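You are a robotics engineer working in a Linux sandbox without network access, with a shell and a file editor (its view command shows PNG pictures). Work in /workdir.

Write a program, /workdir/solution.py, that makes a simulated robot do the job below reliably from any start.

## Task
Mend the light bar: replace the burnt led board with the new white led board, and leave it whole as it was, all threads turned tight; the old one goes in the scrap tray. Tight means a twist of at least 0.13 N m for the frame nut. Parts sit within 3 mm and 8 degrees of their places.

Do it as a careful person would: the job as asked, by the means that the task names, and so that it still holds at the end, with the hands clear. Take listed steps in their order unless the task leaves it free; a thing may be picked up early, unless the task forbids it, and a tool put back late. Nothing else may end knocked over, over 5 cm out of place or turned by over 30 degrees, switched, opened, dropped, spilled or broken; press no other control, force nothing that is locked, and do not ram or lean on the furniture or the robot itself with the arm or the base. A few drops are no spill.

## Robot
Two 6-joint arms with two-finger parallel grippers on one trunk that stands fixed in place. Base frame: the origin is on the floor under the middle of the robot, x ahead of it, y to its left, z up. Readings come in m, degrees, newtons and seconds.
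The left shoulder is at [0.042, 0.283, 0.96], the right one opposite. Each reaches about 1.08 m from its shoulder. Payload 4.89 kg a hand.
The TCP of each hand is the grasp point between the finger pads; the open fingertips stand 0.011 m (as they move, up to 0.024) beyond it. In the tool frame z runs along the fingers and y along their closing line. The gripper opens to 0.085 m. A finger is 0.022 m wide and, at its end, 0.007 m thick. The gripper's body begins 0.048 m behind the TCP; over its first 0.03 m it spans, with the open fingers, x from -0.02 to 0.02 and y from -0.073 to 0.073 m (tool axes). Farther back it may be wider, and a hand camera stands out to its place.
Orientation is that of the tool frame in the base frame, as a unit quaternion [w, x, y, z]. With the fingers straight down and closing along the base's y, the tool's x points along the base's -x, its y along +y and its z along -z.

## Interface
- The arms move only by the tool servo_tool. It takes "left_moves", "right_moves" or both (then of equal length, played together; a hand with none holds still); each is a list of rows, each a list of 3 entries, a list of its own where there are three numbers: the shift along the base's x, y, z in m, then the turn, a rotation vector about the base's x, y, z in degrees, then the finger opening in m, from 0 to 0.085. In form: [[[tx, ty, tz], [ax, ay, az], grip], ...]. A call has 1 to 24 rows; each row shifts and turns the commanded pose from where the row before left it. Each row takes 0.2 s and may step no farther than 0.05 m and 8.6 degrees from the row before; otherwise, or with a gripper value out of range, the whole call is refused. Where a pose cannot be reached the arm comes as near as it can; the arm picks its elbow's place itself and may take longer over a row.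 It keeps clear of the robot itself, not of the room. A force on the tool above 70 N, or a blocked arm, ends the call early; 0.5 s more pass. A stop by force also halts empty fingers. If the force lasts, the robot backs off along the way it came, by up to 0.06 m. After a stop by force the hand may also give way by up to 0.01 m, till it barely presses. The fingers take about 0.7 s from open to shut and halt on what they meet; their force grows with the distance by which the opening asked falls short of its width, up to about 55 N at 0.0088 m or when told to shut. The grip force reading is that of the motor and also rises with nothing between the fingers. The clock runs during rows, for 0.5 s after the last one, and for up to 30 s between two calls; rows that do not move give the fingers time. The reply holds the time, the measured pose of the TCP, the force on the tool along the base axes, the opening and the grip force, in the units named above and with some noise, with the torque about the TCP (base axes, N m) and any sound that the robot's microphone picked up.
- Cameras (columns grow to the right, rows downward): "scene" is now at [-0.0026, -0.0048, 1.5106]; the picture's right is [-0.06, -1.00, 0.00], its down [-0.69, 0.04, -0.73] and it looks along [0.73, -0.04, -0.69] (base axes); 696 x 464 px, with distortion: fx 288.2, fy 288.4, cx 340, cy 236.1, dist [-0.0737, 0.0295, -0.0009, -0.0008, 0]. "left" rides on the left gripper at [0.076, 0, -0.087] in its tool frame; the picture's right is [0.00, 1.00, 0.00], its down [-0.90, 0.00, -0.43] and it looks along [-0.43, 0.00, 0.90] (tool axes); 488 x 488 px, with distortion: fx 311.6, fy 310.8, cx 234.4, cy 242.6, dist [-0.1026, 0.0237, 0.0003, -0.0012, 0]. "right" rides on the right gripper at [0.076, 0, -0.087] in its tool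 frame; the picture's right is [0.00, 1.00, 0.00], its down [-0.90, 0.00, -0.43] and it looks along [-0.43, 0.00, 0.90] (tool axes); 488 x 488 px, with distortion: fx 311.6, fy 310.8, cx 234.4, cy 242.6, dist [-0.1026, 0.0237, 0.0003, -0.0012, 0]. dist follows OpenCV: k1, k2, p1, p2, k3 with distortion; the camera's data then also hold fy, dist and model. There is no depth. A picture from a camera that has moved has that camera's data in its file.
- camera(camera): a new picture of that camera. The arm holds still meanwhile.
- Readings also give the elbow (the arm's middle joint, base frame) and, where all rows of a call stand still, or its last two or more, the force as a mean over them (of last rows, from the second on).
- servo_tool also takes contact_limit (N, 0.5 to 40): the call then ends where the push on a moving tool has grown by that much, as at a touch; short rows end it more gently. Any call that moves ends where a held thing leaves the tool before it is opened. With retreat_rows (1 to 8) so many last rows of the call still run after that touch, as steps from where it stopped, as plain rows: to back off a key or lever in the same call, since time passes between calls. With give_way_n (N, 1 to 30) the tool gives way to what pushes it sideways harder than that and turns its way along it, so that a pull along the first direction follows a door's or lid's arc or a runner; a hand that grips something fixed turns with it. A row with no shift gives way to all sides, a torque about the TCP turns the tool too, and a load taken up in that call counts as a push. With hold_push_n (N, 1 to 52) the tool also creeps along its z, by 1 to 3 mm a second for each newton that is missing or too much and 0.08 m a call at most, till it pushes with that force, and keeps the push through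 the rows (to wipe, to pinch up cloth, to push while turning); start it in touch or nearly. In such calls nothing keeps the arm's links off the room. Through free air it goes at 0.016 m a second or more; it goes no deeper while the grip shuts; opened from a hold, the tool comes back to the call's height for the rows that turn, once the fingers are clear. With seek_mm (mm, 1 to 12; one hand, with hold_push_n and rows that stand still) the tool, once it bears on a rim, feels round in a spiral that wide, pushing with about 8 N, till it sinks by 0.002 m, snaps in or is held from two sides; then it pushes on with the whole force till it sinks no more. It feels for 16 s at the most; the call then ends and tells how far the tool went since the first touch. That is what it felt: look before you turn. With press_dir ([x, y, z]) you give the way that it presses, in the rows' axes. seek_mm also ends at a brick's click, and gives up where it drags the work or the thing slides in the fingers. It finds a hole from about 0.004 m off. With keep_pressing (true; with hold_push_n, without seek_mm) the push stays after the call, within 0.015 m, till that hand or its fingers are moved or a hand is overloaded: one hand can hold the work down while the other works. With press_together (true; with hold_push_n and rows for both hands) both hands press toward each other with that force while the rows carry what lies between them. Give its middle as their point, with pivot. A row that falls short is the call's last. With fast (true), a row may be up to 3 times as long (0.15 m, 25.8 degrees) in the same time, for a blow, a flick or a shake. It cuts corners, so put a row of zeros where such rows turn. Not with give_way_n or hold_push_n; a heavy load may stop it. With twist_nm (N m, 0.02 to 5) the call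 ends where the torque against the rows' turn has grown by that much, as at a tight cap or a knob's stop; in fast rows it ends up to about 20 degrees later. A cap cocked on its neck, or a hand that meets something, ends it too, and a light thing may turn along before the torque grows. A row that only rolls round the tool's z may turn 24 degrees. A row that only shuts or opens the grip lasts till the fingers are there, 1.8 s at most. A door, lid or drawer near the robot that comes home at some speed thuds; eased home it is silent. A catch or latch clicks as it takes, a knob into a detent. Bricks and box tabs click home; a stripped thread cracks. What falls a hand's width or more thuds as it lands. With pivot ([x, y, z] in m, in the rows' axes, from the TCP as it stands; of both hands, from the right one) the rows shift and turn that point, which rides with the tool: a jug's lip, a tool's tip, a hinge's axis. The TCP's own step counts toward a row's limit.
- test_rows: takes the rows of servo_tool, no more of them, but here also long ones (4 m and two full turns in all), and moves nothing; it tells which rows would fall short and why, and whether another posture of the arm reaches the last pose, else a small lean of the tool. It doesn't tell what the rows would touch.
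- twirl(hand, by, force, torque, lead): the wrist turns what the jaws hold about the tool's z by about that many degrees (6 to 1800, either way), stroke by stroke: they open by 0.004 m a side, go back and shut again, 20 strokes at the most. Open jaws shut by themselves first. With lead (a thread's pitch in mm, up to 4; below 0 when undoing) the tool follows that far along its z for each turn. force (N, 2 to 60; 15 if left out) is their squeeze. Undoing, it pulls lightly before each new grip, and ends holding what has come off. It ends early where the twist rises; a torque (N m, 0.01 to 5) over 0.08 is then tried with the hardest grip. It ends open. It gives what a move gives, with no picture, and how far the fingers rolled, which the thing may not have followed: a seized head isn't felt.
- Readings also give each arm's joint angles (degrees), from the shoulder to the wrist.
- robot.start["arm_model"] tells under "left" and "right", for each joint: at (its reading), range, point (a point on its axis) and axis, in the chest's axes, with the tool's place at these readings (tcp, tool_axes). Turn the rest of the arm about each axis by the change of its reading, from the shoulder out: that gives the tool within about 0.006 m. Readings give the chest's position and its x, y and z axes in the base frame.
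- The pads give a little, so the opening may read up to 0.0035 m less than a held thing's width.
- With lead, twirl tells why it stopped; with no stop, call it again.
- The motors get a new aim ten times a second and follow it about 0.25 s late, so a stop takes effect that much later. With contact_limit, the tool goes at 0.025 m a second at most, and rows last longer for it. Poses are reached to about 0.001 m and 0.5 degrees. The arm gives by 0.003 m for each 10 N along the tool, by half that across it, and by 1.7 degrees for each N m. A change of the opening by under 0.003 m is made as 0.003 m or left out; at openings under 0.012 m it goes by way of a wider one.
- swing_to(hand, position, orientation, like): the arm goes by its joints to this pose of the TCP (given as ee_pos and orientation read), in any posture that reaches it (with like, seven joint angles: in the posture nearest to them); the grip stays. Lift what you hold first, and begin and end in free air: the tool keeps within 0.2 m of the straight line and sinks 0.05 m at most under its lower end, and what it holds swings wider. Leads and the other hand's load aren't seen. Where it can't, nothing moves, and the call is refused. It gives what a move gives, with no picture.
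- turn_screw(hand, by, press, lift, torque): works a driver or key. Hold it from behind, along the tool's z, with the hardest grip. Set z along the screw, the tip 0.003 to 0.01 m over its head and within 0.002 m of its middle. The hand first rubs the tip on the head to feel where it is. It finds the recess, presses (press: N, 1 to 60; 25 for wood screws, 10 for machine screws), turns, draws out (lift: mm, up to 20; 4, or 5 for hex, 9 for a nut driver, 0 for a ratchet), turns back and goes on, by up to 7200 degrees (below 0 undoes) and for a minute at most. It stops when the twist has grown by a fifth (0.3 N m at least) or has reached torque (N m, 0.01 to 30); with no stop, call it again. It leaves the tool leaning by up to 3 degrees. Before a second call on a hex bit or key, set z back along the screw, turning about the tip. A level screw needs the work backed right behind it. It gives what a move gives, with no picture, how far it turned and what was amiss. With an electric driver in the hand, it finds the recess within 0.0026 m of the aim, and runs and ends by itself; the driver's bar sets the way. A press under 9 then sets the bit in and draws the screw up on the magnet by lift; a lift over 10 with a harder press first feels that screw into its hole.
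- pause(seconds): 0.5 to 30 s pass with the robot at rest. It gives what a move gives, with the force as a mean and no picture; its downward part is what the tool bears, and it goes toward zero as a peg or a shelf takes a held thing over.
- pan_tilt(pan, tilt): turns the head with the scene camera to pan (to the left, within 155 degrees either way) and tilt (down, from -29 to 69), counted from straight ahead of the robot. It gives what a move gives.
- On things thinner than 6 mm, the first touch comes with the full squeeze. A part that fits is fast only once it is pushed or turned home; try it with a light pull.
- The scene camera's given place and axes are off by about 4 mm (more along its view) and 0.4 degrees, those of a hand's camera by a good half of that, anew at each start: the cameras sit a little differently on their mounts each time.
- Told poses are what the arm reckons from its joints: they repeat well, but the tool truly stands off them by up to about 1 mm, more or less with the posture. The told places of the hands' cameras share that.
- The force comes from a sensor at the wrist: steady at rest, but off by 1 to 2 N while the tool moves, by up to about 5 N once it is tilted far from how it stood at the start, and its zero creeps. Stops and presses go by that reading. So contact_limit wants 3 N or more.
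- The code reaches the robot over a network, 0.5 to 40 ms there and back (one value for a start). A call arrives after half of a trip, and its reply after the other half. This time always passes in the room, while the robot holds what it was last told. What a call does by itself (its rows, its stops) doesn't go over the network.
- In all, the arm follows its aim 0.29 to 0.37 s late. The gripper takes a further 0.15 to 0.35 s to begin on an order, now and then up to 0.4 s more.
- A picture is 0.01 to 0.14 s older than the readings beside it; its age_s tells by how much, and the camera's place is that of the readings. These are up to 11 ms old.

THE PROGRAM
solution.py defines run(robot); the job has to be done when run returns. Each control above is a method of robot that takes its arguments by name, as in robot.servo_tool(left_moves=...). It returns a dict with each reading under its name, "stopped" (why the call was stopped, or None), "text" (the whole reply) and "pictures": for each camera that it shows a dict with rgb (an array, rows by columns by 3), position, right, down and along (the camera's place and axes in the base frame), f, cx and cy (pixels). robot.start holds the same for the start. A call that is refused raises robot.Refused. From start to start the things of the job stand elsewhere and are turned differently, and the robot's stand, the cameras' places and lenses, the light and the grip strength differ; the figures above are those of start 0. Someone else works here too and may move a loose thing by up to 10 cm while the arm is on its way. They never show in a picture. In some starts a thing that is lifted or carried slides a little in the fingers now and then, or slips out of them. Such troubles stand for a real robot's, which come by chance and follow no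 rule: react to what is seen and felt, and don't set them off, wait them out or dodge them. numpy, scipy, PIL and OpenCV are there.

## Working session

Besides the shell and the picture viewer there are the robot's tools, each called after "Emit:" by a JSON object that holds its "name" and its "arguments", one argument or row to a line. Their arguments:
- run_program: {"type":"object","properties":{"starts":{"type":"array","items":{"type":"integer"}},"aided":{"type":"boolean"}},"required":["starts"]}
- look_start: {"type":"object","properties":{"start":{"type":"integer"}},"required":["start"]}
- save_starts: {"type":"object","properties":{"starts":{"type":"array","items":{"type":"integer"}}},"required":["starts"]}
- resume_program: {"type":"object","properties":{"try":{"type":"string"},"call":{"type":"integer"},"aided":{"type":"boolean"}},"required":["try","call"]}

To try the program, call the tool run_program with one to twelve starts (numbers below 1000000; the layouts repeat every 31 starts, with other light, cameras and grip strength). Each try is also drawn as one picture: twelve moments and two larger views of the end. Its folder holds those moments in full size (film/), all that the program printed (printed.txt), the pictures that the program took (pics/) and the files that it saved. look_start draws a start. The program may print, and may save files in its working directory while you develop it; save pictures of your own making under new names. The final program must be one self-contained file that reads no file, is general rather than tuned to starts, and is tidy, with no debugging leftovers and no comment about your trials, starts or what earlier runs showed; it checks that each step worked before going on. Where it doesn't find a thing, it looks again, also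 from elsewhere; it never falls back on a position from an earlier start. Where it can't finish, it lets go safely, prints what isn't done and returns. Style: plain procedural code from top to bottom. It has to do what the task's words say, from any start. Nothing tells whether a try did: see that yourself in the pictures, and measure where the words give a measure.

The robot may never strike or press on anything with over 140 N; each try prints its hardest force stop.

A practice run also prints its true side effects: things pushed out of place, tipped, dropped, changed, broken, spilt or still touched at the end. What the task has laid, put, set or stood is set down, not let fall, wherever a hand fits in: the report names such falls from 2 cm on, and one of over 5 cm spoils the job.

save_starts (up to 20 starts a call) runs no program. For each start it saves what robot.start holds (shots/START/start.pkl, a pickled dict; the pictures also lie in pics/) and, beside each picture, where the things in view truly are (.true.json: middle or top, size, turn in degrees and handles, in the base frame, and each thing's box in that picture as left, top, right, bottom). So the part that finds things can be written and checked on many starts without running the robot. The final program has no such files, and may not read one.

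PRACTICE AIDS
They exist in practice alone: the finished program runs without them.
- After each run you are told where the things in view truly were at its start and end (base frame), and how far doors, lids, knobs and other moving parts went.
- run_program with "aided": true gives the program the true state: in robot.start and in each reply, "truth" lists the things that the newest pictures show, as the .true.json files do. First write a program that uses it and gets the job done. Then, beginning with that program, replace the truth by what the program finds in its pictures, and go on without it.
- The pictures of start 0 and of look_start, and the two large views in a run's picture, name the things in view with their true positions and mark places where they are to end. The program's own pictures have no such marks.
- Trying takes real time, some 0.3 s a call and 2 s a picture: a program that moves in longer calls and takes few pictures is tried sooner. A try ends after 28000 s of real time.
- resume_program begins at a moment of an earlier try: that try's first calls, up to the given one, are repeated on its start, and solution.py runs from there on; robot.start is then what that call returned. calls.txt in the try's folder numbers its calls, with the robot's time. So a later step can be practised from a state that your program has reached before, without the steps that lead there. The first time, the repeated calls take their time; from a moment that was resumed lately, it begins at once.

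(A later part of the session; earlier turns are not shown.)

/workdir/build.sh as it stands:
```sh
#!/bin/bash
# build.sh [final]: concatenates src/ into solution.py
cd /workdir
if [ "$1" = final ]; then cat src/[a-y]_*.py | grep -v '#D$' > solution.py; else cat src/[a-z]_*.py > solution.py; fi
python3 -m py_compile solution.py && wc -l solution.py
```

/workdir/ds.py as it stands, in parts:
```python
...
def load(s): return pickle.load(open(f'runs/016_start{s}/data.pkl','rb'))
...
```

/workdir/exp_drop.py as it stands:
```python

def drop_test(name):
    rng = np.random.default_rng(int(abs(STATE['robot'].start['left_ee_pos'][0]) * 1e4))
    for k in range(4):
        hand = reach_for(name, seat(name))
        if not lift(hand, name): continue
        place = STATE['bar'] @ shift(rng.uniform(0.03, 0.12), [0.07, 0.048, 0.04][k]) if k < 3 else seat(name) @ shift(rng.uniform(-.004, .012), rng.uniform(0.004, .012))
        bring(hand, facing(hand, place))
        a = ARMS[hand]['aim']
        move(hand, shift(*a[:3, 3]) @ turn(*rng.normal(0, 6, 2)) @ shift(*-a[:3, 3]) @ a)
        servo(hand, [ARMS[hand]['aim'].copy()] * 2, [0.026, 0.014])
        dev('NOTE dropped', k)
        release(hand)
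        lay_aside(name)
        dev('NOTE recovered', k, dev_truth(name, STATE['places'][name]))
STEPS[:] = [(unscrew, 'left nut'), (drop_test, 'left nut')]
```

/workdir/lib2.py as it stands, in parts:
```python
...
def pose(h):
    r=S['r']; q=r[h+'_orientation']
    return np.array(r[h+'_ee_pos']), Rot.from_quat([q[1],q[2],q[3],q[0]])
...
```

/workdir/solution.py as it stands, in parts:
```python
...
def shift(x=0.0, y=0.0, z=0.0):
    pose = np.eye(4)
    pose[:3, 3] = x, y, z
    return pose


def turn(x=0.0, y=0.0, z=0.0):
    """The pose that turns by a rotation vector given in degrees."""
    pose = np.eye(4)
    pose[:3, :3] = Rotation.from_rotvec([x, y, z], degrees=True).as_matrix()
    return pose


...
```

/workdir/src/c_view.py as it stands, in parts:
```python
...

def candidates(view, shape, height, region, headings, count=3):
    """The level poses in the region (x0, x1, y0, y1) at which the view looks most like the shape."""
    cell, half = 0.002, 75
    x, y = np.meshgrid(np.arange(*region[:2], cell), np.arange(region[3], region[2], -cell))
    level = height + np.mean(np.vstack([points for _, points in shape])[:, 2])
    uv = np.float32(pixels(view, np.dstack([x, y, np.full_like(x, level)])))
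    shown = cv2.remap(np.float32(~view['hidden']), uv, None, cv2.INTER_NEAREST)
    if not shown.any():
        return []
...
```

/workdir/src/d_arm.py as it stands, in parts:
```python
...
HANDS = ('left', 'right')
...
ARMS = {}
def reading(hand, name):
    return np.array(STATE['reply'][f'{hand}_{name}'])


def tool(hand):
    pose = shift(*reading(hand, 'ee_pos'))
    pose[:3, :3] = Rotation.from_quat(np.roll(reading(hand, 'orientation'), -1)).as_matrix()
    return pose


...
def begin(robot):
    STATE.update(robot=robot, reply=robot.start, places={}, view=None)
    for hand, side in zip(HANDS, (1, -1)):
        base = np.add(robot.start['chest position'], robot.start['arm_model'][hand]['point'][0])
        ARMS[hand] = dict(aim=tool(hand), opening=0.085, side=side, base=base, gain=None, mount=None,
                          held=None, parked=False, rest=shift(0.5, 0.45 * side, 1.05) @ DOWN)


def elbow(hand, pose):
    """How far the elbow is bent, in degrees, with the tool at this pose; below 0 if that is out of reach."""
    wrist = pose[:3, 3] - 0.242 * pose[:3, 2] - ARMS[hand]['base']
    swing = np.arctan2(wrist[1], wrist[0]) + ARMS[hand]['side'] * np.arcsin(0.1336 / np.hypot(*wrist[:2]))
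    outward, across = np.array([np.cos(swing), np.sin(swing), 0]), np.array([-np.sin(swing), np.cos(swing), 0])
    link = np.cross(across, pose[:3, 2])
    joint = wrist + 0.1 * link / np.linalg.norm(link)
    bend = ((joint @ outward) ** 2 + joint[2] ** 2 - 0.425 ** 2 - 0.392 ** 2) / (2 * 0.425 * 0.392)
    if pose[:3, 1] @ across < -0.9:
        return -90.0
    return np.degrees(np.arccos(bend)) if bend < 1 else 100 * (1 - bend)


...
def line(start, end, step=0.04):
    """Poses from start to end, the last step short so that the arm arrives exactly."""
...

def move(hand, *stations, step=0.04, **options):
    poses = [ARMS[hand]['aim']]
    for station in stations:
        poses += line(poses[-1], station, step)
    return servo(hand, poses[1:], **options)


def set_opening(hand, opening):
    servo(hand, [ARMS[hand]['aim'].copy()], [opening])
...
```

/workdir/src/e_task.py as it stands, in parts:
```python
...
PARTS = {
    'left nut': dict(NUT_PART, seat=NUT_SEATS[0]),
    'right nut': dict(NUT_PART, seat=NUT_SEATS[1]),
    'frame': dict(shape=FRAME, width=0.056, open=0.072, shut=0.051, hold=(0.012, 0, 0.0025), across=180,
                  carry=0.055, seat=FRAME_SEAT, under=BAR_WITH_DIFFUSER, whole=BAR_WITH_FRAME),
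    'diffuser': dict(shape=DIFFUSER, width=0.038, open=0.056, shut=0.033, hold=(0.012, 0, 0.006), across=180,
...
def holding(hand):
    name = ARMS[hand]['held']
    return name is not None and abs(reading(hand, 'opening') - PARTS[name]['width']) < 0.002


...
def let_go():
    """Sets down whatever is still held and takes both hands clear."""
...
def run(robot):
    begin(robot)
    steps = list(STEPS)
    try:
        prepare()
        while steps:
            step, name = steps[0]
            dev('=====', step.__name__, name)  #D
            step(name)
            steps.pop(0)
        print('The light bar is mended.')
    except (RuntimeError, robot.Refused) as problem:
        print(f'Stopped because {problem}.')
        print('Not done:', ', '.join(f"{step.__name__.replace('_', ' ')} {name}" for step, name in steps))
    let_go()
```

View /workdir/o.png

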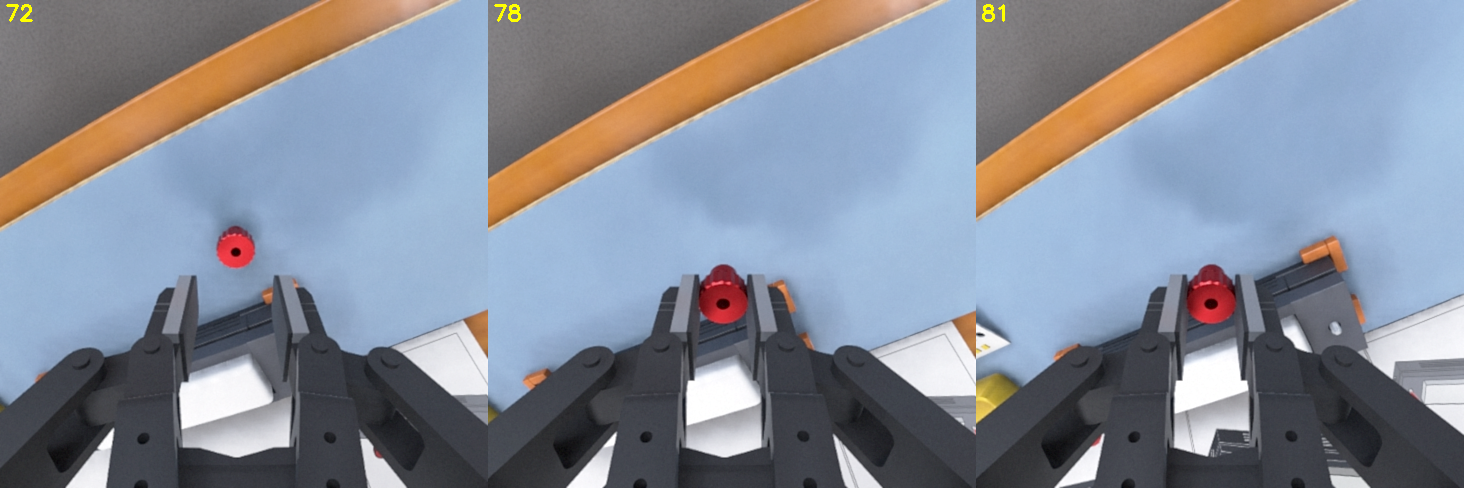

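```bash
cd /workdir && python3 - <<'EOF'
p='src/d_arm.py'; s=open(p).read()
s=s.replace('''def elbow(hand, pose):''','''def roll(hand, pose):
    """About how far the wrist is rolled from the middle of its range, in degrees, with the tool at this pose."""
    x, y, _ = pose[:3, 3] - ARMS[hand]['base']
    angle = np.degrees(np.arctan2(pose[1, 1], pose[0, 1]) - np.arctan2(x, -y)) - 11 * ARMS[hand]['side']
    return (angle + 180) % 360 - 180


def elbow(hand, pose):''')
s=s.replace("    if pose[:3, 1] @ across < -0.9:\n","    if abs(roll(hand, pose)) > 154:\n")
s=s.replace('''def move(hand, *stations, step=0.04, **options):
    poses = [ARMS[hand]['aim']]
    for station in stations:
''','''def move(hand, *stations, step=0.04, **options):
    """Takes the hand from station to station. The wrist unwinds first where the short turn would pass its stop."""
    poses = [ARMS[hand]['aim']]
    for station in stations:
        last = poses[-1]
        if abs(roll(hand, station) - roll(hand, last)) > 170:
            poses += line(last, shift(*last[:3, 3]) @ turn(z=-roll(hand, last)) @ shift(*-last[:3, 3]) @ last)
''')
open(p,'w').write(s)
p='src/e_task.py'; s=open(p).read()
s=s.replace("name is not None and abs(reading(hand, 'opening') - PARTS[name]['width']) < 0.002","name is not None and -0.002 < reading(hand, 'opening') - PARTS[name]['width'] < 0.006")
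s=s.replace("""for step, name in steps))
    let_go()
""","""for step, name in steps))
    try:
        let_go()
    except (RuntimeError, robot.Refused) as problem:
        print(f'The hands are not clear, because {problem}.')
""")
open(p,'w').write(s)
EOF
python3 - <<'EOF'
import os; os.chdir('/workdir')
import sys; sys.path.insert(0,'.')
from rv import *
for st in (0,1,5):
    s=pickle.load(open(f'shots/{st}/start.pkl','rb'))
    class R: start=s
    begin(R)
    for h in HANDS: print(h, round(roll(h,tool(h)),1), s[h+'_joint angles'][6], round(roll(h,tool(h)@turn(z=-100)),1))
EOF
./build.sh && cat exp_drop.py >> solution.py
```

```text
left 12.3 7.6 112.3
right -4.2 1.9 95.8
left 15.2 11.2 115.2
right -7.9 3.9 92.1
left 4.7 0.3 104.7
right -22.5 20.2 77.5
1282 solution.py
```

Emit:
{"name": "run_program", "arguments": {
  "starts": [1,3,8,13],
  "aided": true
}}

```text
start 1: the program ran to its end; ended at 759 s after 409 calls; force stops 0; side effects: none; picture: runs/022_start1/film.png
truly, at the start (base frame, m): white led board middle [0.659, -0.134, 0.772], turned -71.0 degrees; opal diffuser middle [0.77, 0.04, 0.791], turned -90.0 degrees; clamp frame middle [0.77, 0.04, 0.788], turned -90.0 degrees; frame nut middle [0.77, 0.126, 0.803], turned -90.0 degrees; frame nut middle [0.77, -0.046, 0.803], turned -90.0 degrees; lightbar scrap top [0.772, -0.215, 0.764], turned -90.0 degrees; light bar board middle [0.725, 0.04, 0.759], turned -90.0 degrees; scrap tray middle [0.772, -0.215, 0.773], turned -90.0 degrees; light bar housing middle [0.77, 0.04, 0.779], turned -90.0 degrees
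truly, at the end (base frame, m): white led board middle [0.659, -0.134, 0.772], turned -71.0 degrees; opal diffuser middle [0.77, 0.04, 0.791], turned -90.0 degrees; clamp frame middle [0.77, 0.04, 0.788], turned -90.0 degrees; frame nut middle [0.691, 0.125, 0.77], turned 65.0 degrees; frame nut middle [0.77, -0.046, 0.803], turned -90.0 degrees; lightbar scrap top [0.772, -0.215, 0.764], turned -90.0 degrees
truly, parts that move: near light switch turns from -12 (shut) to 12 (open) degrees: 12 at the start, 12 to 12 on the way, 12 at the end; near dimmer dial turns from -120 (shut) to 120 (open) degrees: 0 at the start, 0 to 0 on the way, 0 at the end
The light bar is mended.

start 3: the program ran to its end; ended at 789 s after 404 calls; force stops 0; side effects: none; picture: runs/022_start3/film.png
truly, at the start (base frame, m): white led board middle [0.782, 0.039, 0.767], turned 90.0 degrees; opal diffuser middle [0.92, 0.19, 0.791], turned -90.0 degrees; clamp frame middle [0.92, 0.19, 0.788], turned -90.0 degrees; frame nut middle [0.92, 0.276, 0.803], turned -90.0 degrees; frame nut middle [0.92, 0.104, 0.803], turned -90.0 degrees; lightbar scrap top [0.922, -0.065, 0.764], turned -90.0 degrees
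truly, at the end (base frame, m): white led board middle [0.782, 0.039, 0.767], turned 90.0 degrees; opal diffuser middle [0.92, 0.19, 0.791], turned -90.0 degrees; clamp frame middle [0.92, 0.19, 0.788], turned -90.0 degrees; frame nut middle [0.842, 0.277, 0.77], turned 172.0 degrees; frame nut middle [0.92, 0.104, 0.803], turned -90.0 degrees; lightbar scrap top [0.922, -0.065, 0.764], turned -90.0 degrees
truly, parts that move: near dimmer dial turns from -120 (shut) to 120 (open) degrees: 0 at the start, 0 to 0 on the way, 0 at the end; near light switch turns from -12 (shut) to 12 (open) degrees: 12 at the start, 12 to 12 on the way, 12 at the end; right spring contact slides from 0 (shut) to 4 (open) mm: -0 at the start, -0 to -0 on the way, -0 at the end
The light bar is mended.

start 8: the program ran to its end; ended at 666 s after 347 calls; force stops 0; side effects: none; picture: runs/022_start8/film.png
truly, at the start (base frame, m): white led board middle [0.794, -0.21, 0.772], turned 90.0 degrees; opal diffuser middle [0.87, -0.01, 0.791], turned -90.0 degrees; clamp frame middle [0.87, -0.01, 0.788], turned -90.0 degrees; frame nut middle [0.87, 0.076, 0.803], turned -90.0 degrees; frame nut middle [0.87, -0.096, 0.803], turned -90.0 degrees; lightbar scrap top [0.872, -0.265, 0.764], turned -90.0 degrees; scrap tray middle [0.872, -0.265, 0.773], turned -90.0 degrees
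truly, at the end (base frame, m): white led board middle [0.794, -0.21, 0.772], turned 90.0 degrees; opal diffuser middle [0.87, -0.01, 0.791], turned -90.0 degrees; clamp frame middle [0.87, -0.01, 0.788], turned -90.0 degrees; frame nut middle [0.793, 0.076, 0.77], turned 95.0 degrees; frame nut middle [0.87, -0.096, 0.803], turned -90.0 degrees; lightbar scrap top [0.872, -0.265, 0.764], turned -90.0 degrees
truly, parts that move: near light switch turns from -12 (shut) to 12 (open) degrees: 12 at the start, 12 to 12 on the way, 12 at the end; near dimmer dial turns from -120 (shut) to 120 (open) degrees: 0 at the start, 0 to 0 on the way, 0 at the end
The light bar is mended.

start 13: the program ran to its end; ended at 691 s after 385 calls; force stops 0; side effects: none; picture: runs/022_start13/film.png
truly, at the start (base frame, m): white led board middle [0.826, -0.188, 0.772], turned 88.0 degrees; opal diffuser middle [0.92, 0.14, 0.791], turned -90.0 degrees; clamp frame middle [0.92, 0.14, 0.788], turned -90.0 degrees; frame nut middle [0.92, 0.226, 0.803], turned -90.0 degrees; frame nut middle [0.92, 0.054, 0.803], turned -90.0 degrees; lightbar scrap top [0.818, 0.015, 0.764], turned 84.0 degrees; scrap tray middle [0.818, 0.015, 0.773], turned 84.0 degrees
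truly, at the end (base frame, m): white led board middle [0.826, -0.188, 0.772], turned 88.0 degrees; opal diffuser middle [0.92, 0.139, 0.791], turned -90.0 degrees; clamp frame middle [0.92, 0.139, 0.788], turned -90.0 degrees; frame nut middle [0.843, 0.225, 0.77], turned 129.0 degrees; frame nut middle [0.92, 0.053, 0.803], turned -90.0 degrees; lightbar scrap top [0.818, 0.015, 0.764], turned 84.0 degrees
truly, parts that move: near light switch turns from -12 (shut) to 12 (open) degrees: 12 at the start, 12 to 12 on the way, 12 at the end; near dimmer dial turns from -120 (shut) to 120 (open) degrees: 0 at the start, 0 to 0 on the way, 0 at the end
The light bar is mended.
```

```bash
cd /workdir && sed -i 's/def candidates(view, shape, height, region, headings, count=3)/def candidates(view, shape, height, region, headings, count=5)/' src/c_view.py && ./build.sh
```

```text
1282 solution.py
```

Emit:
{"name": "run_program", "arguments": {
  "starts": [66,69,71,72,73,77,78,79,81,83,87,88],
  "aided": true
}}

```text
start 66: the program ran to its end; ended at 1091 s after 368 calls; force stops 0; side effects: none; picture: runs/023_start66/film.png
truly, at the start (base frame, m): white led board middle [0.77, -0.065, 0.771], turned 64.0 degrees; opal diffuser middle [0.87, 0.09, 0.791], turned -90.0 degrees; clamp frame middle [0.87, 0.09, 0.788], turned -90.0 degrees; frame nut middle [0.87, 0.176, 0.803], turned -90.0 degrees; frame nut middle [0.87, 0.004, 0.803], turned -90.0 degrees; lightbar scrap top [0.872, -0.165, 0.764], turned -90.0 degrees; mug middle [1.03, 0.5, 0.797], turned -30.0 degrees; rechargeable battery middle [0.975, 0.585, 0.775], turned -90.0 degrees; sticky notes middle [1.02, 0.36, 0.755], turned -97.0 degrees; light bar board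 middle [0.825, 0.09, 0.759], turned -90.0 degrees; light bar housing middle [0.87, 0.09, 0.779], turned -90.0 degrees; rechargeable battery middle [0.975, 0.62, 0.775], turned -90.0 degrees
truly, at the end (base frame, m): opal diffuser middle [0.87, 0.088, 0.791], turned -90.0 degrees; clamp frame middle [0.87, 0.088, 0.788], turned -90.0 degrees; frame nut middle [0.871, 0.175, 0.803], turned 115.0 degrees; frame nut middle [0.87, 0.003, 0.803], turned 118.0 degrees; burnt led board middle [0.872, -0.165, 0.771], turned -90.0 degrees; lightbar scrap top [0.872, -0.165, 0.764], turned -90.0 degrees
truly, parts that move: near light head turns from -20 (shut) to 30 (open) degrees: 0 at the start, 0 to 0 on the way, 0 at the end; near light switch turns from -12 (shut) to 12 (open) degrees: 12 at the start, 12 to 12 on the way, 12 at the end; near dimmer dial turns from -120 (shut) to 120 (open) degrees: 0 at the start, 0 to 0 on the way, 0 at the end; touch panel turns from 21 (shut) to 50 (open) degrees: 20.7 at the start, 20.7 to 20.7 on the way, 20.7 at the end
The light bar is mended.

start 69: the program ran to its end; ended at 1133 s after 371 calls; force stops 0; side effects: none; picture: runs/023_start69/film.png
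truly, at the start (base frame, m): white led board middle [0.768, -0.097, 0.775], turned 91.0 degrees; opal diffuser middle [0.87, 0.14, 0.791], turned -90.0 degrees; clamp frame middle [0.87, 0.14, 0.788], turned -90.0 degrees; frame nut middle [0.87, 0.226, 0.803], turned -90.0 degrees; frame nut middle [0.87, 0.054, 0.803], turned -90.0 degrees; lightbar scrap top [0.872, -0.115, 0.764], turned -90.0 degrees; scrap tray middle [0.872, -0.115, 0.773], turned -90.0 degrees
truly, at the end (base frame, m): opal diffuser middle [0.869, 0.138, 0.791], turned -90.0 degrees; clamp frame middle [0.869, 0.138, 0.788], turned -90.0 degrees; frame nut middle [0.87, 0.225, 0.803], turned 114.0 degrees; frame nut middle [0.869, 0.053, 0.803], turned 121.0 degrees; burnt led board middle [0.872, -0.116, 0.771], turned -90.0 degrees; lightbar scrap top [0.872, -0.115, 0.764], turned -90.0 degrees
truly, parts that move: near dimmer dial turns from -120 (shut) to 120 (open) degrees: 0 at the start, 0 to 0 on the way, 0 at the end; near light head turns from -20 (shut) to 30 (open) degrees: 0 at the start, 0 to 0 on the way, 0 at the end; near light switch turns from -12 (shut) to 12 (open) degrees: 12 at the start, 12 to 12 on the way, 12 at the end
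The light bar is mended.

start 71: the program ran to its end; ended at 1082 s after 371 calls; force stops 0; side effects: none; picture: runs/023_start71/film.png
truly, at the start (base frame, m): white led board middle [0.729, -0.212, 0.775], turned 87.0 degrees; opal diffuser middle [0.82, 0.09, 0.791], turned -90.0 degrees; clamp frame middle [0.82, 0.09, 0.788], turned -90.0 degrees; frame nut middle [0.82, 0.176, 0.803], turned -90.0 degrees; frame nut middle [0.82, 0.004, 0.803], turned -90.0 degrees; lightbar scrap top [0.822, -0.165, 0.764], turned -90.0 degrees; scrap tray middle [0.822, -0.165, 0.773], turned -90.0 degrees; light bar board middle [0.775, 0.09, 0.759], turned -90.0 degrees; light bar housing middle [0.82, 0.09, 0.779], turned -90.0 degrees
truly, at the end (base frame, m): opal diffuser middle [0.82, 0.088, 0.791], turned -91.0 degrees; clamp frame middle [0.82, 0.088, 0.788], turned -91.0 degrees; frame nut middle [0.821, 0.175, 0.803], turned 111.0 degrees; frame nut middle [0.819, 0.003, 0.803], turned 121.0 degrees; burnt led board middle [0.823, -0.165, 0.771], turned -90.0 degrees; lightbar scrap top [0.822, -0.165, 0.764], turned -90.0 degrees
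truly, parts that move: near dimmer dial turns from -120 (shut) to 120 (open) degrees: 0 at the start, 0 to 0 on the way, 0 at the end; near light head turns from -20 (shut) to 30 (open) degrees: 0 at the start, 0 to 0 on the way, 0 at the end; near light switch turns from -12 (shut) to 12 (open) degrees: 12 at the start, 12 to 12 on the way, 12 at the end; touch panel turns from 21 (shut) to 50 (open) degrees: 20.7 at the start, 20.7 to 20.7 on the way, 20.7 at the end
The light bar is mended.

start 72: the program ran to its end; ended at 1116 s after 371 calls; force stops 0; side effects: none; picture: runs/023_start72/film.png
truly, at the start (base frame, m): white led board middle [0.701, -0.133, 0.771], turned 119.0 degrees; opal diffuser middle [0.82, 0.04, 0.791], turned -90.0 degrees; clamp frame middle [0.82, 0.04, 0.788], turned -90.0 degrees; frame nut middle [0.82, 0.126, 0.803], turned -90.0 degrees; frame nut middle [0.82, -0.046, 0.803], turned -90.0 degrees; lightbar scrap top [0.822, -0.215, 0.764], turned -90.0 degrees; scrap tray middle [0.822, -0.215, 0.773], turned -90.0 degrees; light bar board middle [0.775, 0.04, 0.759], turned -90.0 degrees; stylus middle [0.966, -0.35, 0.753], turned -78.0 degrees; light bar housing middle [0.82, 0.04, 0.779], turned -90.0 degrees
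truly, at the end (base frame, m): opal diffuser middle [0.82, 0.04, 0.791], turned -90.0 degrees; clamp frame middle [0.819, 0.04, 0.788], turned -90.0 degrees; frame nut middle [0.82, 0.126, 0.803], turned 127.0 degrees; frame nut middle [0.819, -0.046, 0.803], turned 126.0 degrees; burnt led board middle [0.822, -0.215, 0.771], turned -91.0 degrees; lightbar scrap top [0.822, -0.215, 0.764], turned -90.0 degrees
truly, parts that move: near dimmer dial turns from -120 (shut) to 120 (open) degrees: 0 at the start, 0 to 0 on the way, 0 at the end; near light head turns from -20 (shut) to 30 (open) degrees: 0 at the start, 0 to 0 on the way, 0 at the end; near light switch turns from -12 (shut) to 12 (open) degrees: 12 at the start, 12 to 12 on the way, 12 at the end; touch panel turns from 21 (shut) to 50 (open) degrees: 20.7 at the start, 20.7 to 20.7 on the way, 20.7 at the end
The light bar is mended.

start 73: the program ran to its end; ended at 913 s after 397 calls; force stops 0; side effects: none; picture: runs/023_start73/film.png
truly, at the start (base frame, m): white led board middle [0.747, -0.268, 0.768], turned 69.0 degrees; opal diffuser middle [0.87, 0.09, 0.791], turned -90.0 degrees; clamp frame middle [0.87, 0.09, 0.788], turned -90.0 degrees; frame nut middle [0.87, 0.176, 0.803], turned -90.0 degrees; frame nut middle [0.87, 0.004, 0.803], turned -90.0 degrees; lightbar scrap top [0.872, -0.165, 0.764], turned -90.0 degrees; light bar board middle [0.825, 0.09, 0.759], turned -90.0 degrees; light bar housing middle [0.87, 0.09, 0.779], turned -90.0 degrees; scrap tray middle [0.872, -0.165, 0.773], turned -90.0 degrees
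truly, at the end (base frame, m): opal diffuser middle [0.87, 0.091, 0.791], turned -90.0 degrees; clamp frame middle [0.87, 0.091, 0.788], turned -90.0 degrees; frame nut middle [0.793, 0.177, 0.77], turned -54.0 degrees; frame nut middle [0.791, 0.003, 0.77], turned -48.0 degrees; burnt led board middle [0.871, -0.166, 0.771], turned -90.0 degrees; lightbar scrap top [0.872, -0.165, 0.764], turned -90.0 degrees
truly, parts that move: near dimmer dial turns from -120 (shut) to 120 (open) degrees: 0 at the start, 0 to 0 on the way, 0 at the end; near light head turns from -20 (shut) to 30 (open) degrees: 0 at the start, 0 to 0 on the way, 0 at the end; near light switch turns from -12 (shut) to 12 (open) degrees: 12 at the start, 12 to 12 on the way, 12 at the end; touch panel turns from 21 (shut) to 50 (open) degrees: 20.7 at the start, 20.7 to 20.7 on the way, 20.7 at the end; right clamp knob turns from 0 (shut) to 120 (open) degrees: 0 at the start, 0 to 0 on the way, 0 at the end
Stopped because the left nut could not be set on its stud.
Not done: screw on left nut, screw on right nut

start 77: the program ran to its end; ended at 275 s after 99 calls; force stops 0; side effects: none; picture: runs/023_start77/film.png
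truly, at the start (base frame, m): white led board middle [0.767, -0.297, 0.771], turned -118.0 degrees; opal diffuser middle [0.87, 0.04, 0.791], turned -90.0 degrees; clamp frame middle [0.87, 0.04, 0.788], turned -90.0 degrees; frame nut middle [0.87, 0.126, 0.803], turned -90.0 degrees; frame nut middle [0.87, -0.046, 0.803], turned -90.0 degrees; lightbar scrap top [0.872, -0.215, 0.764], turned -90.0 degrees; light bar board middle [0.825, 0.04, 0.759], turned -90.0 degrees; light bar housing middle [0.87, 0.04, 0.779], turned -90.0 degrees; scrap tray middle [0.872, -0.215, 0.773], turned -90.0 degrees
truly, at the end (base frame, m): white led board middle [0.767, -0.297, 0.771], turned -118.0 degrees; opal diffuser middle [0.87, 0.04, 0.791], turned -90.0 degrees; clamp frame middle [0.87, 0.04, 0.788], turned -90.0 degrees; frame nut middle [0.792, 0.126, 0.77], turned -45.0 degrees; frame nut middle [0.87, -0.046, 0.803], turned -90.0 degrees; lightbar scrap top [0.872, -0.215, 0.764], turned -90.0 degrees
truly, parts that move: near dimmer dial turns from -120 (shut) to 120 (open) degrees: 0 at the start, 0 to 0 on the way, 0 at the end
Stopped because the fingers could not be brought round the right nut.
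Not done: unscrew right nut, lay aside frame, lay aside diffuser, scrap burnt board, put on white board, put on diffuser, put on frame, screw on left nut, screw on right nut

start 78: the program ran to its end; ended at 1097 s after 366 calls; force stops 0; side effects: none; picture: runs/023_start78/film.png
truly, at the start (base frame, m): white led board middle [0.714, -0.114, 0.773], turned 105.0 degrees; opal diffuser middle [0.82, 0.09, 0.791], turned -90.0 degrees; clamp frame middle [0.82, 0.09, 0.788], turned -90.0 degrees; frame nut middle [0.82, 0.176, 0.803], turned -90.0 degrees; frame nut middle [0.82, 0.004, 0.803], turned -90.0 degrees; lightbar scrap top [0.822, -0.165, 0.764], turned -90.0 degrees; scrap tray middle [0.822, -0.165, 0.773], turned -90.0 degrees; light bar board middle [0.775, 0.09, 0.759], turned -90.0 degrees; light bar housing middle [0.82, 0.09, 0.779], turned -90.0 degrees; sticky notes middle [0.97, 0.36, 0.755], turned -97.0 degrees
truly, at the end (base frame, m): opal diffuser middle [0.819, 0.089, 0.791], turned -91.0 degrees; clamp frame middle [0.819, 0.089, 0.788], turned -90.0 degrees; frame nut middle [0.82, 0.175, 0.803], turned 110.0 degrees; frame nut middle [0.819, 0.003, 0.803], turned 117.0 degrees; burnt led board middle [0.822, -0.165, 0.771], turned -90.0 degrees; lightbar scrap top [0.822, -0.165, 0.764], turned -90.0 degrees
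truly, parts that move: near light head turns from -20 (shut) to 30 (open) degrees: 0 at the start, 0 to 0 on the way, 0 at the end; near light switch turns from -12 (shut) to 12 (open) degrees: 12 at the start, 12 to 12 on the way, 12 at the end; near dimmer dial turns from -120 (shut) to 120 (open) degrees: 0 at the start, 0 to 0 on the way, 0 at the end; touch panel turns from 21 (shut) to 50 (open) degrees: 20.7 at the start, 20.7 to 20.7 on the way, 20.7 at the end
The light bar is mended.

start 79: the program ran to its end; ended at 1092 s after 366 calls; force stops 0; side effects: none; picture: runs/023_start79/film.png
truly, at the start (base frame, m): white led board middle [0.726, -0.017, 0.774], turned 104.0 degrees; opal diffuser middle [0.82, 0.19, 0.791], turned -90.0 degrees; clamp frame middle [0.82, 0.19, 0.788], turned -90.0 degrees; frame nut middle [0.82, 0.276, 0.803], turned -90.0 degrees; frame nut middle [0.82, 0.104, 0.803], turned -90.0 degrees; lightbar scrap top [0.822, -0.065, 0.764], turned -90.0 degrees; scrap tray middle [0.822, -0.065, 0.773], turned -90.0 degrees; light bar board middle [0.775, 0.19, 0.759], turned -90.0 degrees; light bar housing middle [0.82, 0.19, 0.779], turned -90.0 degrees
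truly, at the end (base frame, m): opal diffuser middle [0.82, 0.187, 0.791], turned -90.0 degrees; clamp frame middle [0.821, 0.187, 0.788], turned -90.0 degrees; frame nut middle [0.821, 0.274, 0.803], turned 119.0 degrees; frame nut middle [0.82, 0.102, 0.803], turned 132.0 degrees; burnt led board middle [0.822, -0.064, 0.771], turned -90.0 degrees; lightbar scrap top [0.822, -0.065, 0.764], turned -90.0 degrees
truly, parts that move: near dimmer dial turns from -120 (shut) to 120 (open) degrees: 0 at the start, 0 to 0 on the way, 0 at the end; near light head turns from -20 (shut) to 30 (open) degrees: 0 at the start, 0 to 0 on the way, 0 at the end; near light switch turns from -12 (shut) to 12 (open) degrees: 12 at the start, 12 to 12 on the way, 12 at the end
The light bar is mended.

start 81: the program ran to its end; ended at 1132 s after 383 calls; force stops 0; side effects: none; picture: runs/023_start81/film.png
truly, at the start (base frame, m): white led board middle [0.723, -0.31, 0.769], turned -104.0 degrees; opal diffuser middle [0.82, 0.04, 0.791], turned -90.0 degrees; clamp frame middle [0.82, 0.04, 0.788], turned -90.0 degrees; frame nut middle [0.82, 0.126, 0.803], turned -90.0 degrees; frame nut middle [0.82, -0.046, 0.803], turned -90.0 degrees; lightbar scrap top [0.822, -0.215, 0.764], turned -90.0 degrees; scrap tray middle [0.822, -0.215, 0.773], turned -90.0 degrees; light bar board middle [0.775, 0.04, 0.759], turned -90.0 degrees; light bar housing middle [0.82, 0.04, 0.779], turned -90.0 degrees; light bar leaflet middle [0.976, 0.04, 0.883], turned -90.0 degrees; stylus middle [0.966, -0.35, 0.753], turned -78.0 degrees
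truly, at the end (base frame, m): opal diffuser middle [0.82, 0.038, 0.791], turned -90.0 degrees; clamp frame middle [0.821, 0.038, 0.788], turned -91.0 degrees; frame nut middle [0.821, 0.124, 0.803], turned -147.0 degrees; frame nut middle [0.82, -0.048, 0.803], turned 118.0 degrees; burnt led board middle [0.822, -0.215, 0.771], turned -90.0 degrees; lightbar scrap top [0.822, -0.216, 0.764], turned -90.0 degrees
truly, parts that move: near dimmer dial turns from -120 (shut) to 120 (open) degrees: 0 at the start, 0 to 0 on the way, 0 at the end; near light head turns from -20 (shut) to 30 (open) degrees: 0 at the start, 0 to 0 on the way, 0 at the end; near light switch turns from -12 (shut) to 12 (open) degrees: 12 at the start, 12 to 12 on the way, 12 at the end; touch panel turns from 21 (shut) to 50 (open) degrees: 20.7 at the start, 20.7 to 20.7 on the way, 20.7 at the end; right clamp knob turns from 0 (shut) to 120 (open) degrees: 0 at the start, 0 to 0 on the way, 0 at the end
The light bar is mended.

start 83: the program ran to its end; ended at 1546 s after 515 calls; force stops 0; side effects: none; picture: runs/023_start83/film.png
truly, at the start (base frame, m): white led board middle [0.692, -0.232, 0.772], turned -107.0 degrees; opal diffuser middle [0.82, 0.04, 0.791], turned -90.0 degrees; clamp frame middle [0.82, 0.04, 0.788], turned -90.0 degrees; frame nut middle [0.82, 0.126, 0.803], turned -90.0 degrees; frame nut middle [0.82, -0.046, 0.803], turned -90.0 degrees; lightbar scrap top [0.822, -0.215, 0.764], turned -90.0 degrees; scrap tray middle [0.822, -0.215, 0.773], turned -90.0 degrees; stylus middle [0.966, -0.35, 0.753], turned -78.0 degrees; light bar board middle [0.775, 0.04, 0.759], turned -90.0 degrees; right clamp knob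 middle [0.968, -0.648, 0.822], turned to 0.0 degrees (shut 0.0, open 120.0); light bar housing middle [0.82, 0.04, 0.779], turned -90.0 degrees
truly, at the end (base frame, m): opal diffuser middle [0.82, 0.037, 0.791], turned -91.0 degrees; clamp frame middle [0.82, 0.037, 0.788], turned -90.0 degrees; frame nut middle [0.821, 0.123, 0.803], turned -140.0 degrees; frame nut middle [0.82, -0.049, 0.803], turned -174.0 degrees; burnt led board middle [0.822, -0.216, 0.771], turned -90.0 degrees; lightbar scrap top [0.822, -0.216, 0.764], turned -90.0 degrees
truly, parts that move: right clamp knob turns from 0 (shut) to 120 (open) degrees: 0 at the start, 0 to 0 on the way, 0 at the end; near dimmer dial turns from -120 (shut) to 120 (open) degrees: 0 at the start, 0 to 0 on the way, 0 at the end; near light head turns from -20 (shut) to 30 (open) degrees: 0 at the start, 0 to 0 on the way, 0 at the end; near light switch turns from -12 (shut) to 12 (open) degrees: 12 at the start, 12 to 12 on the way, 12 at the end; touch panel turns from 21 (shut) to 50 (open) degrees: 20.7 at the start, 20.7 to 20.7 on the way, 20.7 at the end
The light bar is mended.

start 87: the program ran to its end; ended at 1216 s after 423 calls; force stops 0; side effects: none; picture: runs/023_start87/film.png
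truly, at the start (base frame, m): white led board middle [0.796, 0.009, 0.771], turned 77.0 degrees; opal diffuser middle [0.92, 0.19, 0.791], turned -90.0 degrees; clamp frame middle [0.92, 0.19, 0.788], turned -90.0 degrees; frame nut middle [0.92, 0.276, 0.803], turned -90.0 degrees; frame nut middle [0.92, 0.104, 0.803], turned -90.0 degrees; lightbar scrap top [0.922, -0.065, 0.764], turned -90.0 degrees; scrap tray middle [0.922, -0.065, 0.773], turned -90.0 degrees
truly, at the end (base frame, m): opal diffuser middle [0.919, 0.191, 0.791], turned -90.0 degrees; clamp frame middle [0.919, 0.191, 0.788], turned -90.0 degrees; frame nut middle [0.919, 0.277, 0.803], turned 121.0 degrees; frame nut middle [0.919, 0.105, 0.803], turned 108.0 degrees; burnt led board middle [0.922, -0.065, 0.771], turned -90.0 degrees; lightbar scrap top [0.922, -0.065, 0.764], turned -90.0 degrees
truly, parts that move: near light head turns from -20 (shut) to 30 (open) degrees: 0 at the start, 0 to 0 on the way, 0 at the end; near light switch turns from -12 (shut) to 12 (open) degrees: 12 at the start, 12 to 12 on the way, 12 at the end; near dimmer dial turns from -120 (shut) to 120 (open) degrees: 0 at the start, 0 to 0 on the way, 0 at the end
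The light bar is mended.

start 88: the program ran to its end; ended at 1123 s after 373 calls; force stops 0; side effects: none; picture: runs/023_start88/film.png
truly, at the start (base frame, m): white led board middle [0.81, -0.015, 0.773], turned 88.0 degrees; opal diffuser middle [0.92, 0.19, 0.791], turned -90.0 degrees; clamp frame middle [0.92, 0.19, 0.788], turned -90.0 degrees; frame nut middle [0.92, 0.276, 0.803], turned -90.0 degrees; frame nut middle [0.92, 0.104, 0.803], turned -90.0 degrees; lightbar scrap top [0.922, -0.065, 0.764], turned -90.0 degrees; scrap tray middle [0.922, -0.065, 0.773], turned -90.0 degrees
truly, at the end (base frame, m): opal diffuser middle [0.92, 0.187, 0.791], turned -90.0 degrees; clamp frame middle [0.921, 0.187, 0.788], turned -90.0 degrees; frame nut middle [0.921, 0.274, 0.803], turned 120.0 degrees; frame nut middle [0.921, 0.102, 0.803], turned 110.0 degrees; burnt led board middle [0.921, -0.065, 0.771], turned -90.0 degrees; lightbar scrap top [0.922, -0.065, 0.764], turned -90.0 degrees
truly, parts that move: near dimmer dial turns from -120 (shut) to 120 (open) degrees: 0 at the start, 0 to 0 on the way, 0 at the end; near light head turns from -20 (shut) to 30 (open) degrees: 0 at the start, 0 to 0 on the way, 0 at the end; near light switch turns from -12 (shut) to 12 (open) degrees: 12 at the start, 12 to 12 on the way, 12 at the end
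The light bar is mended.
```

```bash
cd /workdir; grep -h 'twists\|strokes\|off seat' runs/023_start{66,81,83}/log.txt | cut -c1-170; echo; sed -n '/===== unscrew right/,$p' runs/023_start77/log.txt | cut -c1-170 | head -24
```

```text
#308 885.7 twists -0.02 [0.00 0.08 0.16 0.12 0.19 0.20 0.26]
#308 885.7 strokes 22 0.23
#312 889.9    nut off seat [0.08 -1.15 0.24]
#361 1080.6 twists -0.01 [0.00 0.13 0.16 0.24 0.18 0.26 0.28]
#361 1080.6 strokes 22 0.27
#365 1084.6    nut off seat [-0.09 0.56 1.92]
#319 925.4 twists -0.00 [0.00 0.11 0.16 0.17 0.21 0.21 0.19 0.31]
#319 925.4 strokes 22 0.25
#323 929.8    nut off seat [0.10 -0.77 0.07]
#376 1120.1 twists 0.02 [0.00 0.04 0.12 0.13 0.07 0.00 0.15 0.15 0.20 0.19 0.26]
#376 1120.1 strokes 22 0.23
#380 1124.3    nut off seat [0.26 0.78 0.86]
#325 973.5 twists -0.00 [0.00 0.12 0.11 0.19 0.23 0.21]
#325 973.5 strokes 22 0.22
#329 977.9    nut off seat [0.05 -0.92 -0.74]
#346 1009.4 strokes 1 0
#350 1013.7    nut off seat [0.40 -0.25 5.03]
#508 1535.0 twists 0.00 [0.00 0.00 0.13 0.13 0.17 0.23 0.24]
#508 1535.0 strokes 22 0.23
#512 1539.4    nut off seat [-0.16 -0.14 1.79]

#68 234.5 ===== unscrew right nut
#69 238.6       . l 16  [500.00 450.00 1049.80] e [-0.00 0.00 -0.20] op 31.60 F [0.20 0.40 -0.50] Tz -0.03 el 111.30  
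#70 242.5       . r 16  [752.70 -45.70 979.50] e [0.00 0.20 0.40] op 85.30 F [-0.40 -0.20 -0.10] Tz 0.00 el 54.90  
#72 243.5 free right nut [0.7927 -0.0459 0.7591 h90.1 t0.0] 1.06
#72 243.5 grasp right nut right 0.00 29.15 57.62
#73 246.6       . r 7  [869.90 -46.10 874.10] e [-0.80 -0.40 0.10] op 32.10 F [-0.80 0.10 0.20] Tz 0.01 el 25.10  
#75 247.6    nut fits [0.85 0.50 0.88 0.45 0.49 0.46 0.62 0.88 0.39]
#75 247.6 sight right nut 0.88 0.99 1.00 [0.8698 -0.0464 0.7918 h-0.0 t0.0] err [-0.20 -0.44 -0.69] dyaw 90.0 tilt 0
#75 247.6 grasp right nut right 0.00 29.79 57.62
#76 249.5       . r 3  [869.80 -46.00 874.30] e [0.00 0.40 0.60] op 32.10 F [-0.40 0.00 0.10] Tz 0.00 el 25.10  
#78 250.5    nut fits [0.88 0.49 0.95 0.51 0.51 0.54 0.60 0.95 0.39]
#78 250.5 sight right nut 0.95 0.99 1.00 [0.8698 -0.0464 0.7918 h0.0 t0.0] err [-0.17 -0.43 -0.73] dyaw -90.0 tilt 0
#78 250.5 grasp right nut right 0.00 29.78 57.62
#79 252.3       . r 3  [869.80 -46.00 874.30] e [0.00 0.40 0.60] op 32.10 F [-0.50 -0.10 0.40] Tz 0.01 el 25.10  
#81 253.3    nut fits [0.85 0.51 0.88 0.44 0.48 0.41 0.62 0.88 0.39]
#81 253.3 sight right nut 0.88 0.99 1.00 [0.8698 -0.0464 0.7918 h0.0 t0.0] err [-0.21 -0.43 -0.71] dyaw -90.0 tilt 0
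#81 253.3 grasp right nut right 0.00 29.80 57.62
#82 255.2       . r 3  [869.80 -46.00 874.30] e [0.00 0.40 0.60] op 32.10 F [-0.40 -0.10 0.00] Tz 0.01 el 25.10  
#84 256.2    nut fits [0.85 0.45 0.93 0.47 0.48 0.48 0.61 0.93 0.39]
#84 256.2 sight right nut 0.93 0.99 1.00 [0.8698 -0.0465 0.7918 h-0.0 t0.0] err [-0.21 -0.47 -0.70] dyaw 90.0 tilt 0
#84 256.2 grasp right nut right 0.00 29.81 57.62
#85 258.0       . r 3  [869.80 -46.00 874.30] e [0.00 0.50 0.60] op 32.10 F [-0.30 0.00 0.20] Tz 0.00 el 25.10  
#87 259.0    nut fits [0.85 0.49 0.90 0.49 0.47 0.43 0.62 0.90 0.39]
#87 259.0 sight right nut 0.90 0.99 1.00 [0.8698 -0.0464 0.7918 h0.0 t0.0] err [-0.22 -0.42 -0.69] dyaw -90.0 tilt 0
```

```bash
cd /workdir && sed -n '/===== screw_on left/,$p' runs/023_start73/log.txt | grep -v '      \. \|nut fits' | cut -c1-170 | head -16;  python3 ev.py 023 nothing 5 | cut -c1-170
```

```text
#262 710.1 ===== screw_on left nut
#262 710.1 grasp left nut left 0.00 71.18 48.95
#265 715.1 sight left nut 0.95 0.99 1.00 [0.7923 0.1762 0.7600 h-18.4 t0.0] err [-0.69 0.19 0.54] dyaw 34.6 tilt 0
#271 724.8 sight left nut 1.00 0.99 0.91 [0.7923 0.1762 0.8050 h-18.3 t1.7] err [-0.43 0.15 0.52] dyaw 35.7 tilt 0
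#271 724.8    slid [0.29 -0.01 0.10 -0.00 2.10 -0.00]
#274 729.8 sight left nut 1.00 0.99 0.92 [0.8702 0.1768 0.8048 h-16.8 t0.3] err [0.23 -0.10 -0.65] dyaw 35.2 tilt 2
#274 729.8    slid [0.09 -0.06 -0.22 0.01 0.10 0.00]
#274 729.8 measure bar 0.46 0.92 [0.8691 0.0895 0.7598 h89.9 t0.0] err [0.12 -0.49 -0.18] dyaw -0.1 tilt 0
#274 729.8 measure bar 0.46 0.92 [0.8691 0.0895 0.7598 h89.9 t0.0] err [0.11 -0.54 -0.16] dyaw -0.1 tilt 0
#274 729.8 free left nut [0.7923 0.1771 0.7594 h89.8 t0.0] 0.21
#277 735.0 sight left nut 1.00 0.99 0.93 [0.7921 0.1763 0.8056 h-18.3 t0.2] err [0.08 0.35 0.05] dyaw 35.7 tilt 2
#277 735.0    slid [-0.33 0.00 0.20 -0.01 0.15 -0.00]
#280 740.6 lowered 0.57 [0.17 -0.29 -0.58 0.19 -0.12 -0.04]
#284 744.8 sight left nut 1.00 0.99 1.00 [0.7919 0.1765 0.7600 h-18.3 t0.0] err [-0.06 0.50 0.54] dyaw 35.7 tilt 0
#284 744.8 grasp left nut left 0.00 71.25 48.95
#287 747.3 sight left nut 0.97 0.99 1.00 [0.7921 0.1766 0.7600 h-18.4 t0.0] err [0.08 0.64 0.54] dyaw 35.6 tilt 0
-- runs/023_start66
  [unscrew left nut] #54 209.8 pull 0.87
  [unscrew right nut] #108 412.5 pull 0.50
  [scrap burnt board] #189 556.4 sight burnt board 0.97 0.91 1.00 [0.8746 -0.1655 0.7628 h89.7 t3.1] err [2.95 -0.45 -1.74] dyaw -0.3 tilt 0
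  [screw_on right nut] #324 908.3 measure bar 0.64 0.94 [0.8706 0.0887 0.7583 h89.4 t0.0] err [0.64 -1.33 -1.69] dyaw -0.6 tilt 0
  [screw_on right nut] #327 912.4 lowered 2.82 [-0.12 0.18 -2.84 0.07 -0.03 0.08]
-- runs/023_start69
  [unscrew left nut] #54 218.3 pull 0.57
  [unscrew right nut] #108 427.4 pull 0.50
  [scrap burnt board] #174 547.2 sight burnt board 0.54 0.88 0.95 [0.8704 0.1392 0.7658 h90.0 t0.0] err [0.40 0.16 -0.68] dyaw 0.0 tilt 0
  [screw_on left nut] #273 736.5 measure bar 0.58 0.93 [0.8700 0.1397 0.7595 h89.8 t0.0] err [0.00 0.75 -0.55] dyaw -0.2 tilt 0
-- runs/023_start71
  [unscrew left nut] #54 210.6 pull 0.50
  [put_on diffuser] #227 633.9 slid [0.82 -0.03 -3.54 -0.06 -3.47 -0.28]
  [put_on frame] #252 674.3 slid [0.35 0.07 -3.21 -0.03 -1.82 0.04]
-- runs/023_start72
  [unscrew right nut] #112 435.3 pull 0.53
  [screw_on left nut] #273 730.5 measure bar 0.77 0.94 [0.8204 0.0395 0.7589 h90.3 t0.0] err [0.36 -1.51 -1.10] dyaw 0.3 tilt 0
-- runs/023_start73
  [screw_on left nut] #274 729.8 measure bar 0.46 0.92 [0.8691 0.0895 0.7598 h89.9 t0.0] err [0.12 -0.49 -0.18] dyaw -0.1 tilt 0
  [screw_on left nut] #274 729.8 measure bar 0.46 0.92 [0.8691 0.0895 0.7598 h89.9 t0.0] err [0.11 -0.54 -0.16] dyaw -0.1 tilt 0
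  [screw_on left nut] #296 762.3 measure bar 0.46 0.93 [0.8691 0.0896 0.7598 h89.8 t0.0] err [0.13 -0.42 -0.16] dyaw -0.2 tilt 0
  [screw_on left nut] #296 762.3 measure bar 0.46 0.92 [0.8691 0.0895 0.7599 h89.9 t0.0] err [0.11 -0.46 -0.13] dyaw -0.1 tilt 0
  [screw_on left nut] #318 794.5 measure bar 0.47 0.92 [0.8691 0.0895 0.7599 h89.8 t0.0] err [0.13 -0.48 -0.10] dyaw -0.2 tilt 0
   ... 12
-- runs/023_start77
-- runs/023_start78
  [unscrew left nut] #54 211.4 pull 0.70
  [screw_on left nut] #268 707.1 measure bar 0.59 0.93 [0.8185 0.0884 0.7585 h89.6 t0.0] err [-0.50 -0.56 -1.54] dyaw -0.4 tilt 0
-- runs/023_start79
  [put_on frame] #240 650.7 search frame
-- runs/023_start81
  [unscrew left nut] #57 215.0 pull 2.83
  [unscrew left nut] #70 256.0 pull 0.37
  [unscrew right nut] #121 456.7 pull 0.40
  [unscrew right nut] #135 475.1 sight right nut 1.00 0.99 1.00 [0.7438 -0.0459 0.7570 h-34.2 t0.0] err [1.83 -0.88 -2.51] dyaw 17.8 tilt 0
  [screw_on left nut] #281 752.8 measure bar 0.58 0.93 [0.8211 0.0388 0.7585 h89.9 t0.0] err [1.05 -0.24 -1.49] dyaw -0.1 tilt 0
-- runs/023_start83
  [unscrew left nut] #54 214.9 pull 3.60
  [unscrew left nut] #67 256.7 pull 0.97
  [unscrew left nut] #74 265.0 slid [-0.13 -0.00 1.85 -0.00 1.15 0.00]
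  [put_on white board] #223 669.6 slid [-0.21 0.69 -3.42 1.83 0.21 0.11]
  [screw_on right nut] #387 1196.7 pull 0.57
   ... 10
-- runs/023_start87
  [unscrew left nut] #54 218.5 pull 0.73
  [unscrew right nut] #108 423.9 pull 1.43
  [scrap burnt board] #174 544.9 sight burnt board 0.51 0.78 0.94 [0.9194 0.1894 0.7651 h90.2 t0.0] err [-0.62 -0.64 -1.38] dyaw 0.2 tilt 0
  [screw_on right nut] #324 925.4 search right nut
  [screw_on right nut] #324 925.4 NOTE stand up right nut 90.48 False
-- runs/023_start88
  [unscrew left nut] #54 212.5 pull 0.67
  [unscrew right nut] #108 416.4 pull 0.70
  [scrap burnt board] #174 536.0 sight burnt board 0.51 0.81 0.95 [0.9204 0.1899 0.7654 h90.0 t0.0] err [0.37 -0.12 -1.09] dyaw -0.0 tilt 0
  [put_on white board] #210 616.5 slid [-0.07 0.02 -2.72 -0.60 0.13 -0.14]
  [screw_on right nut] #329 915.0 measure bar 0.67 0.97 [0.9219 0.1881 0.7571 h89.7 t0.0] err [1.96 -0.94 -2.89] dyaw -0.3 tilt 0
```

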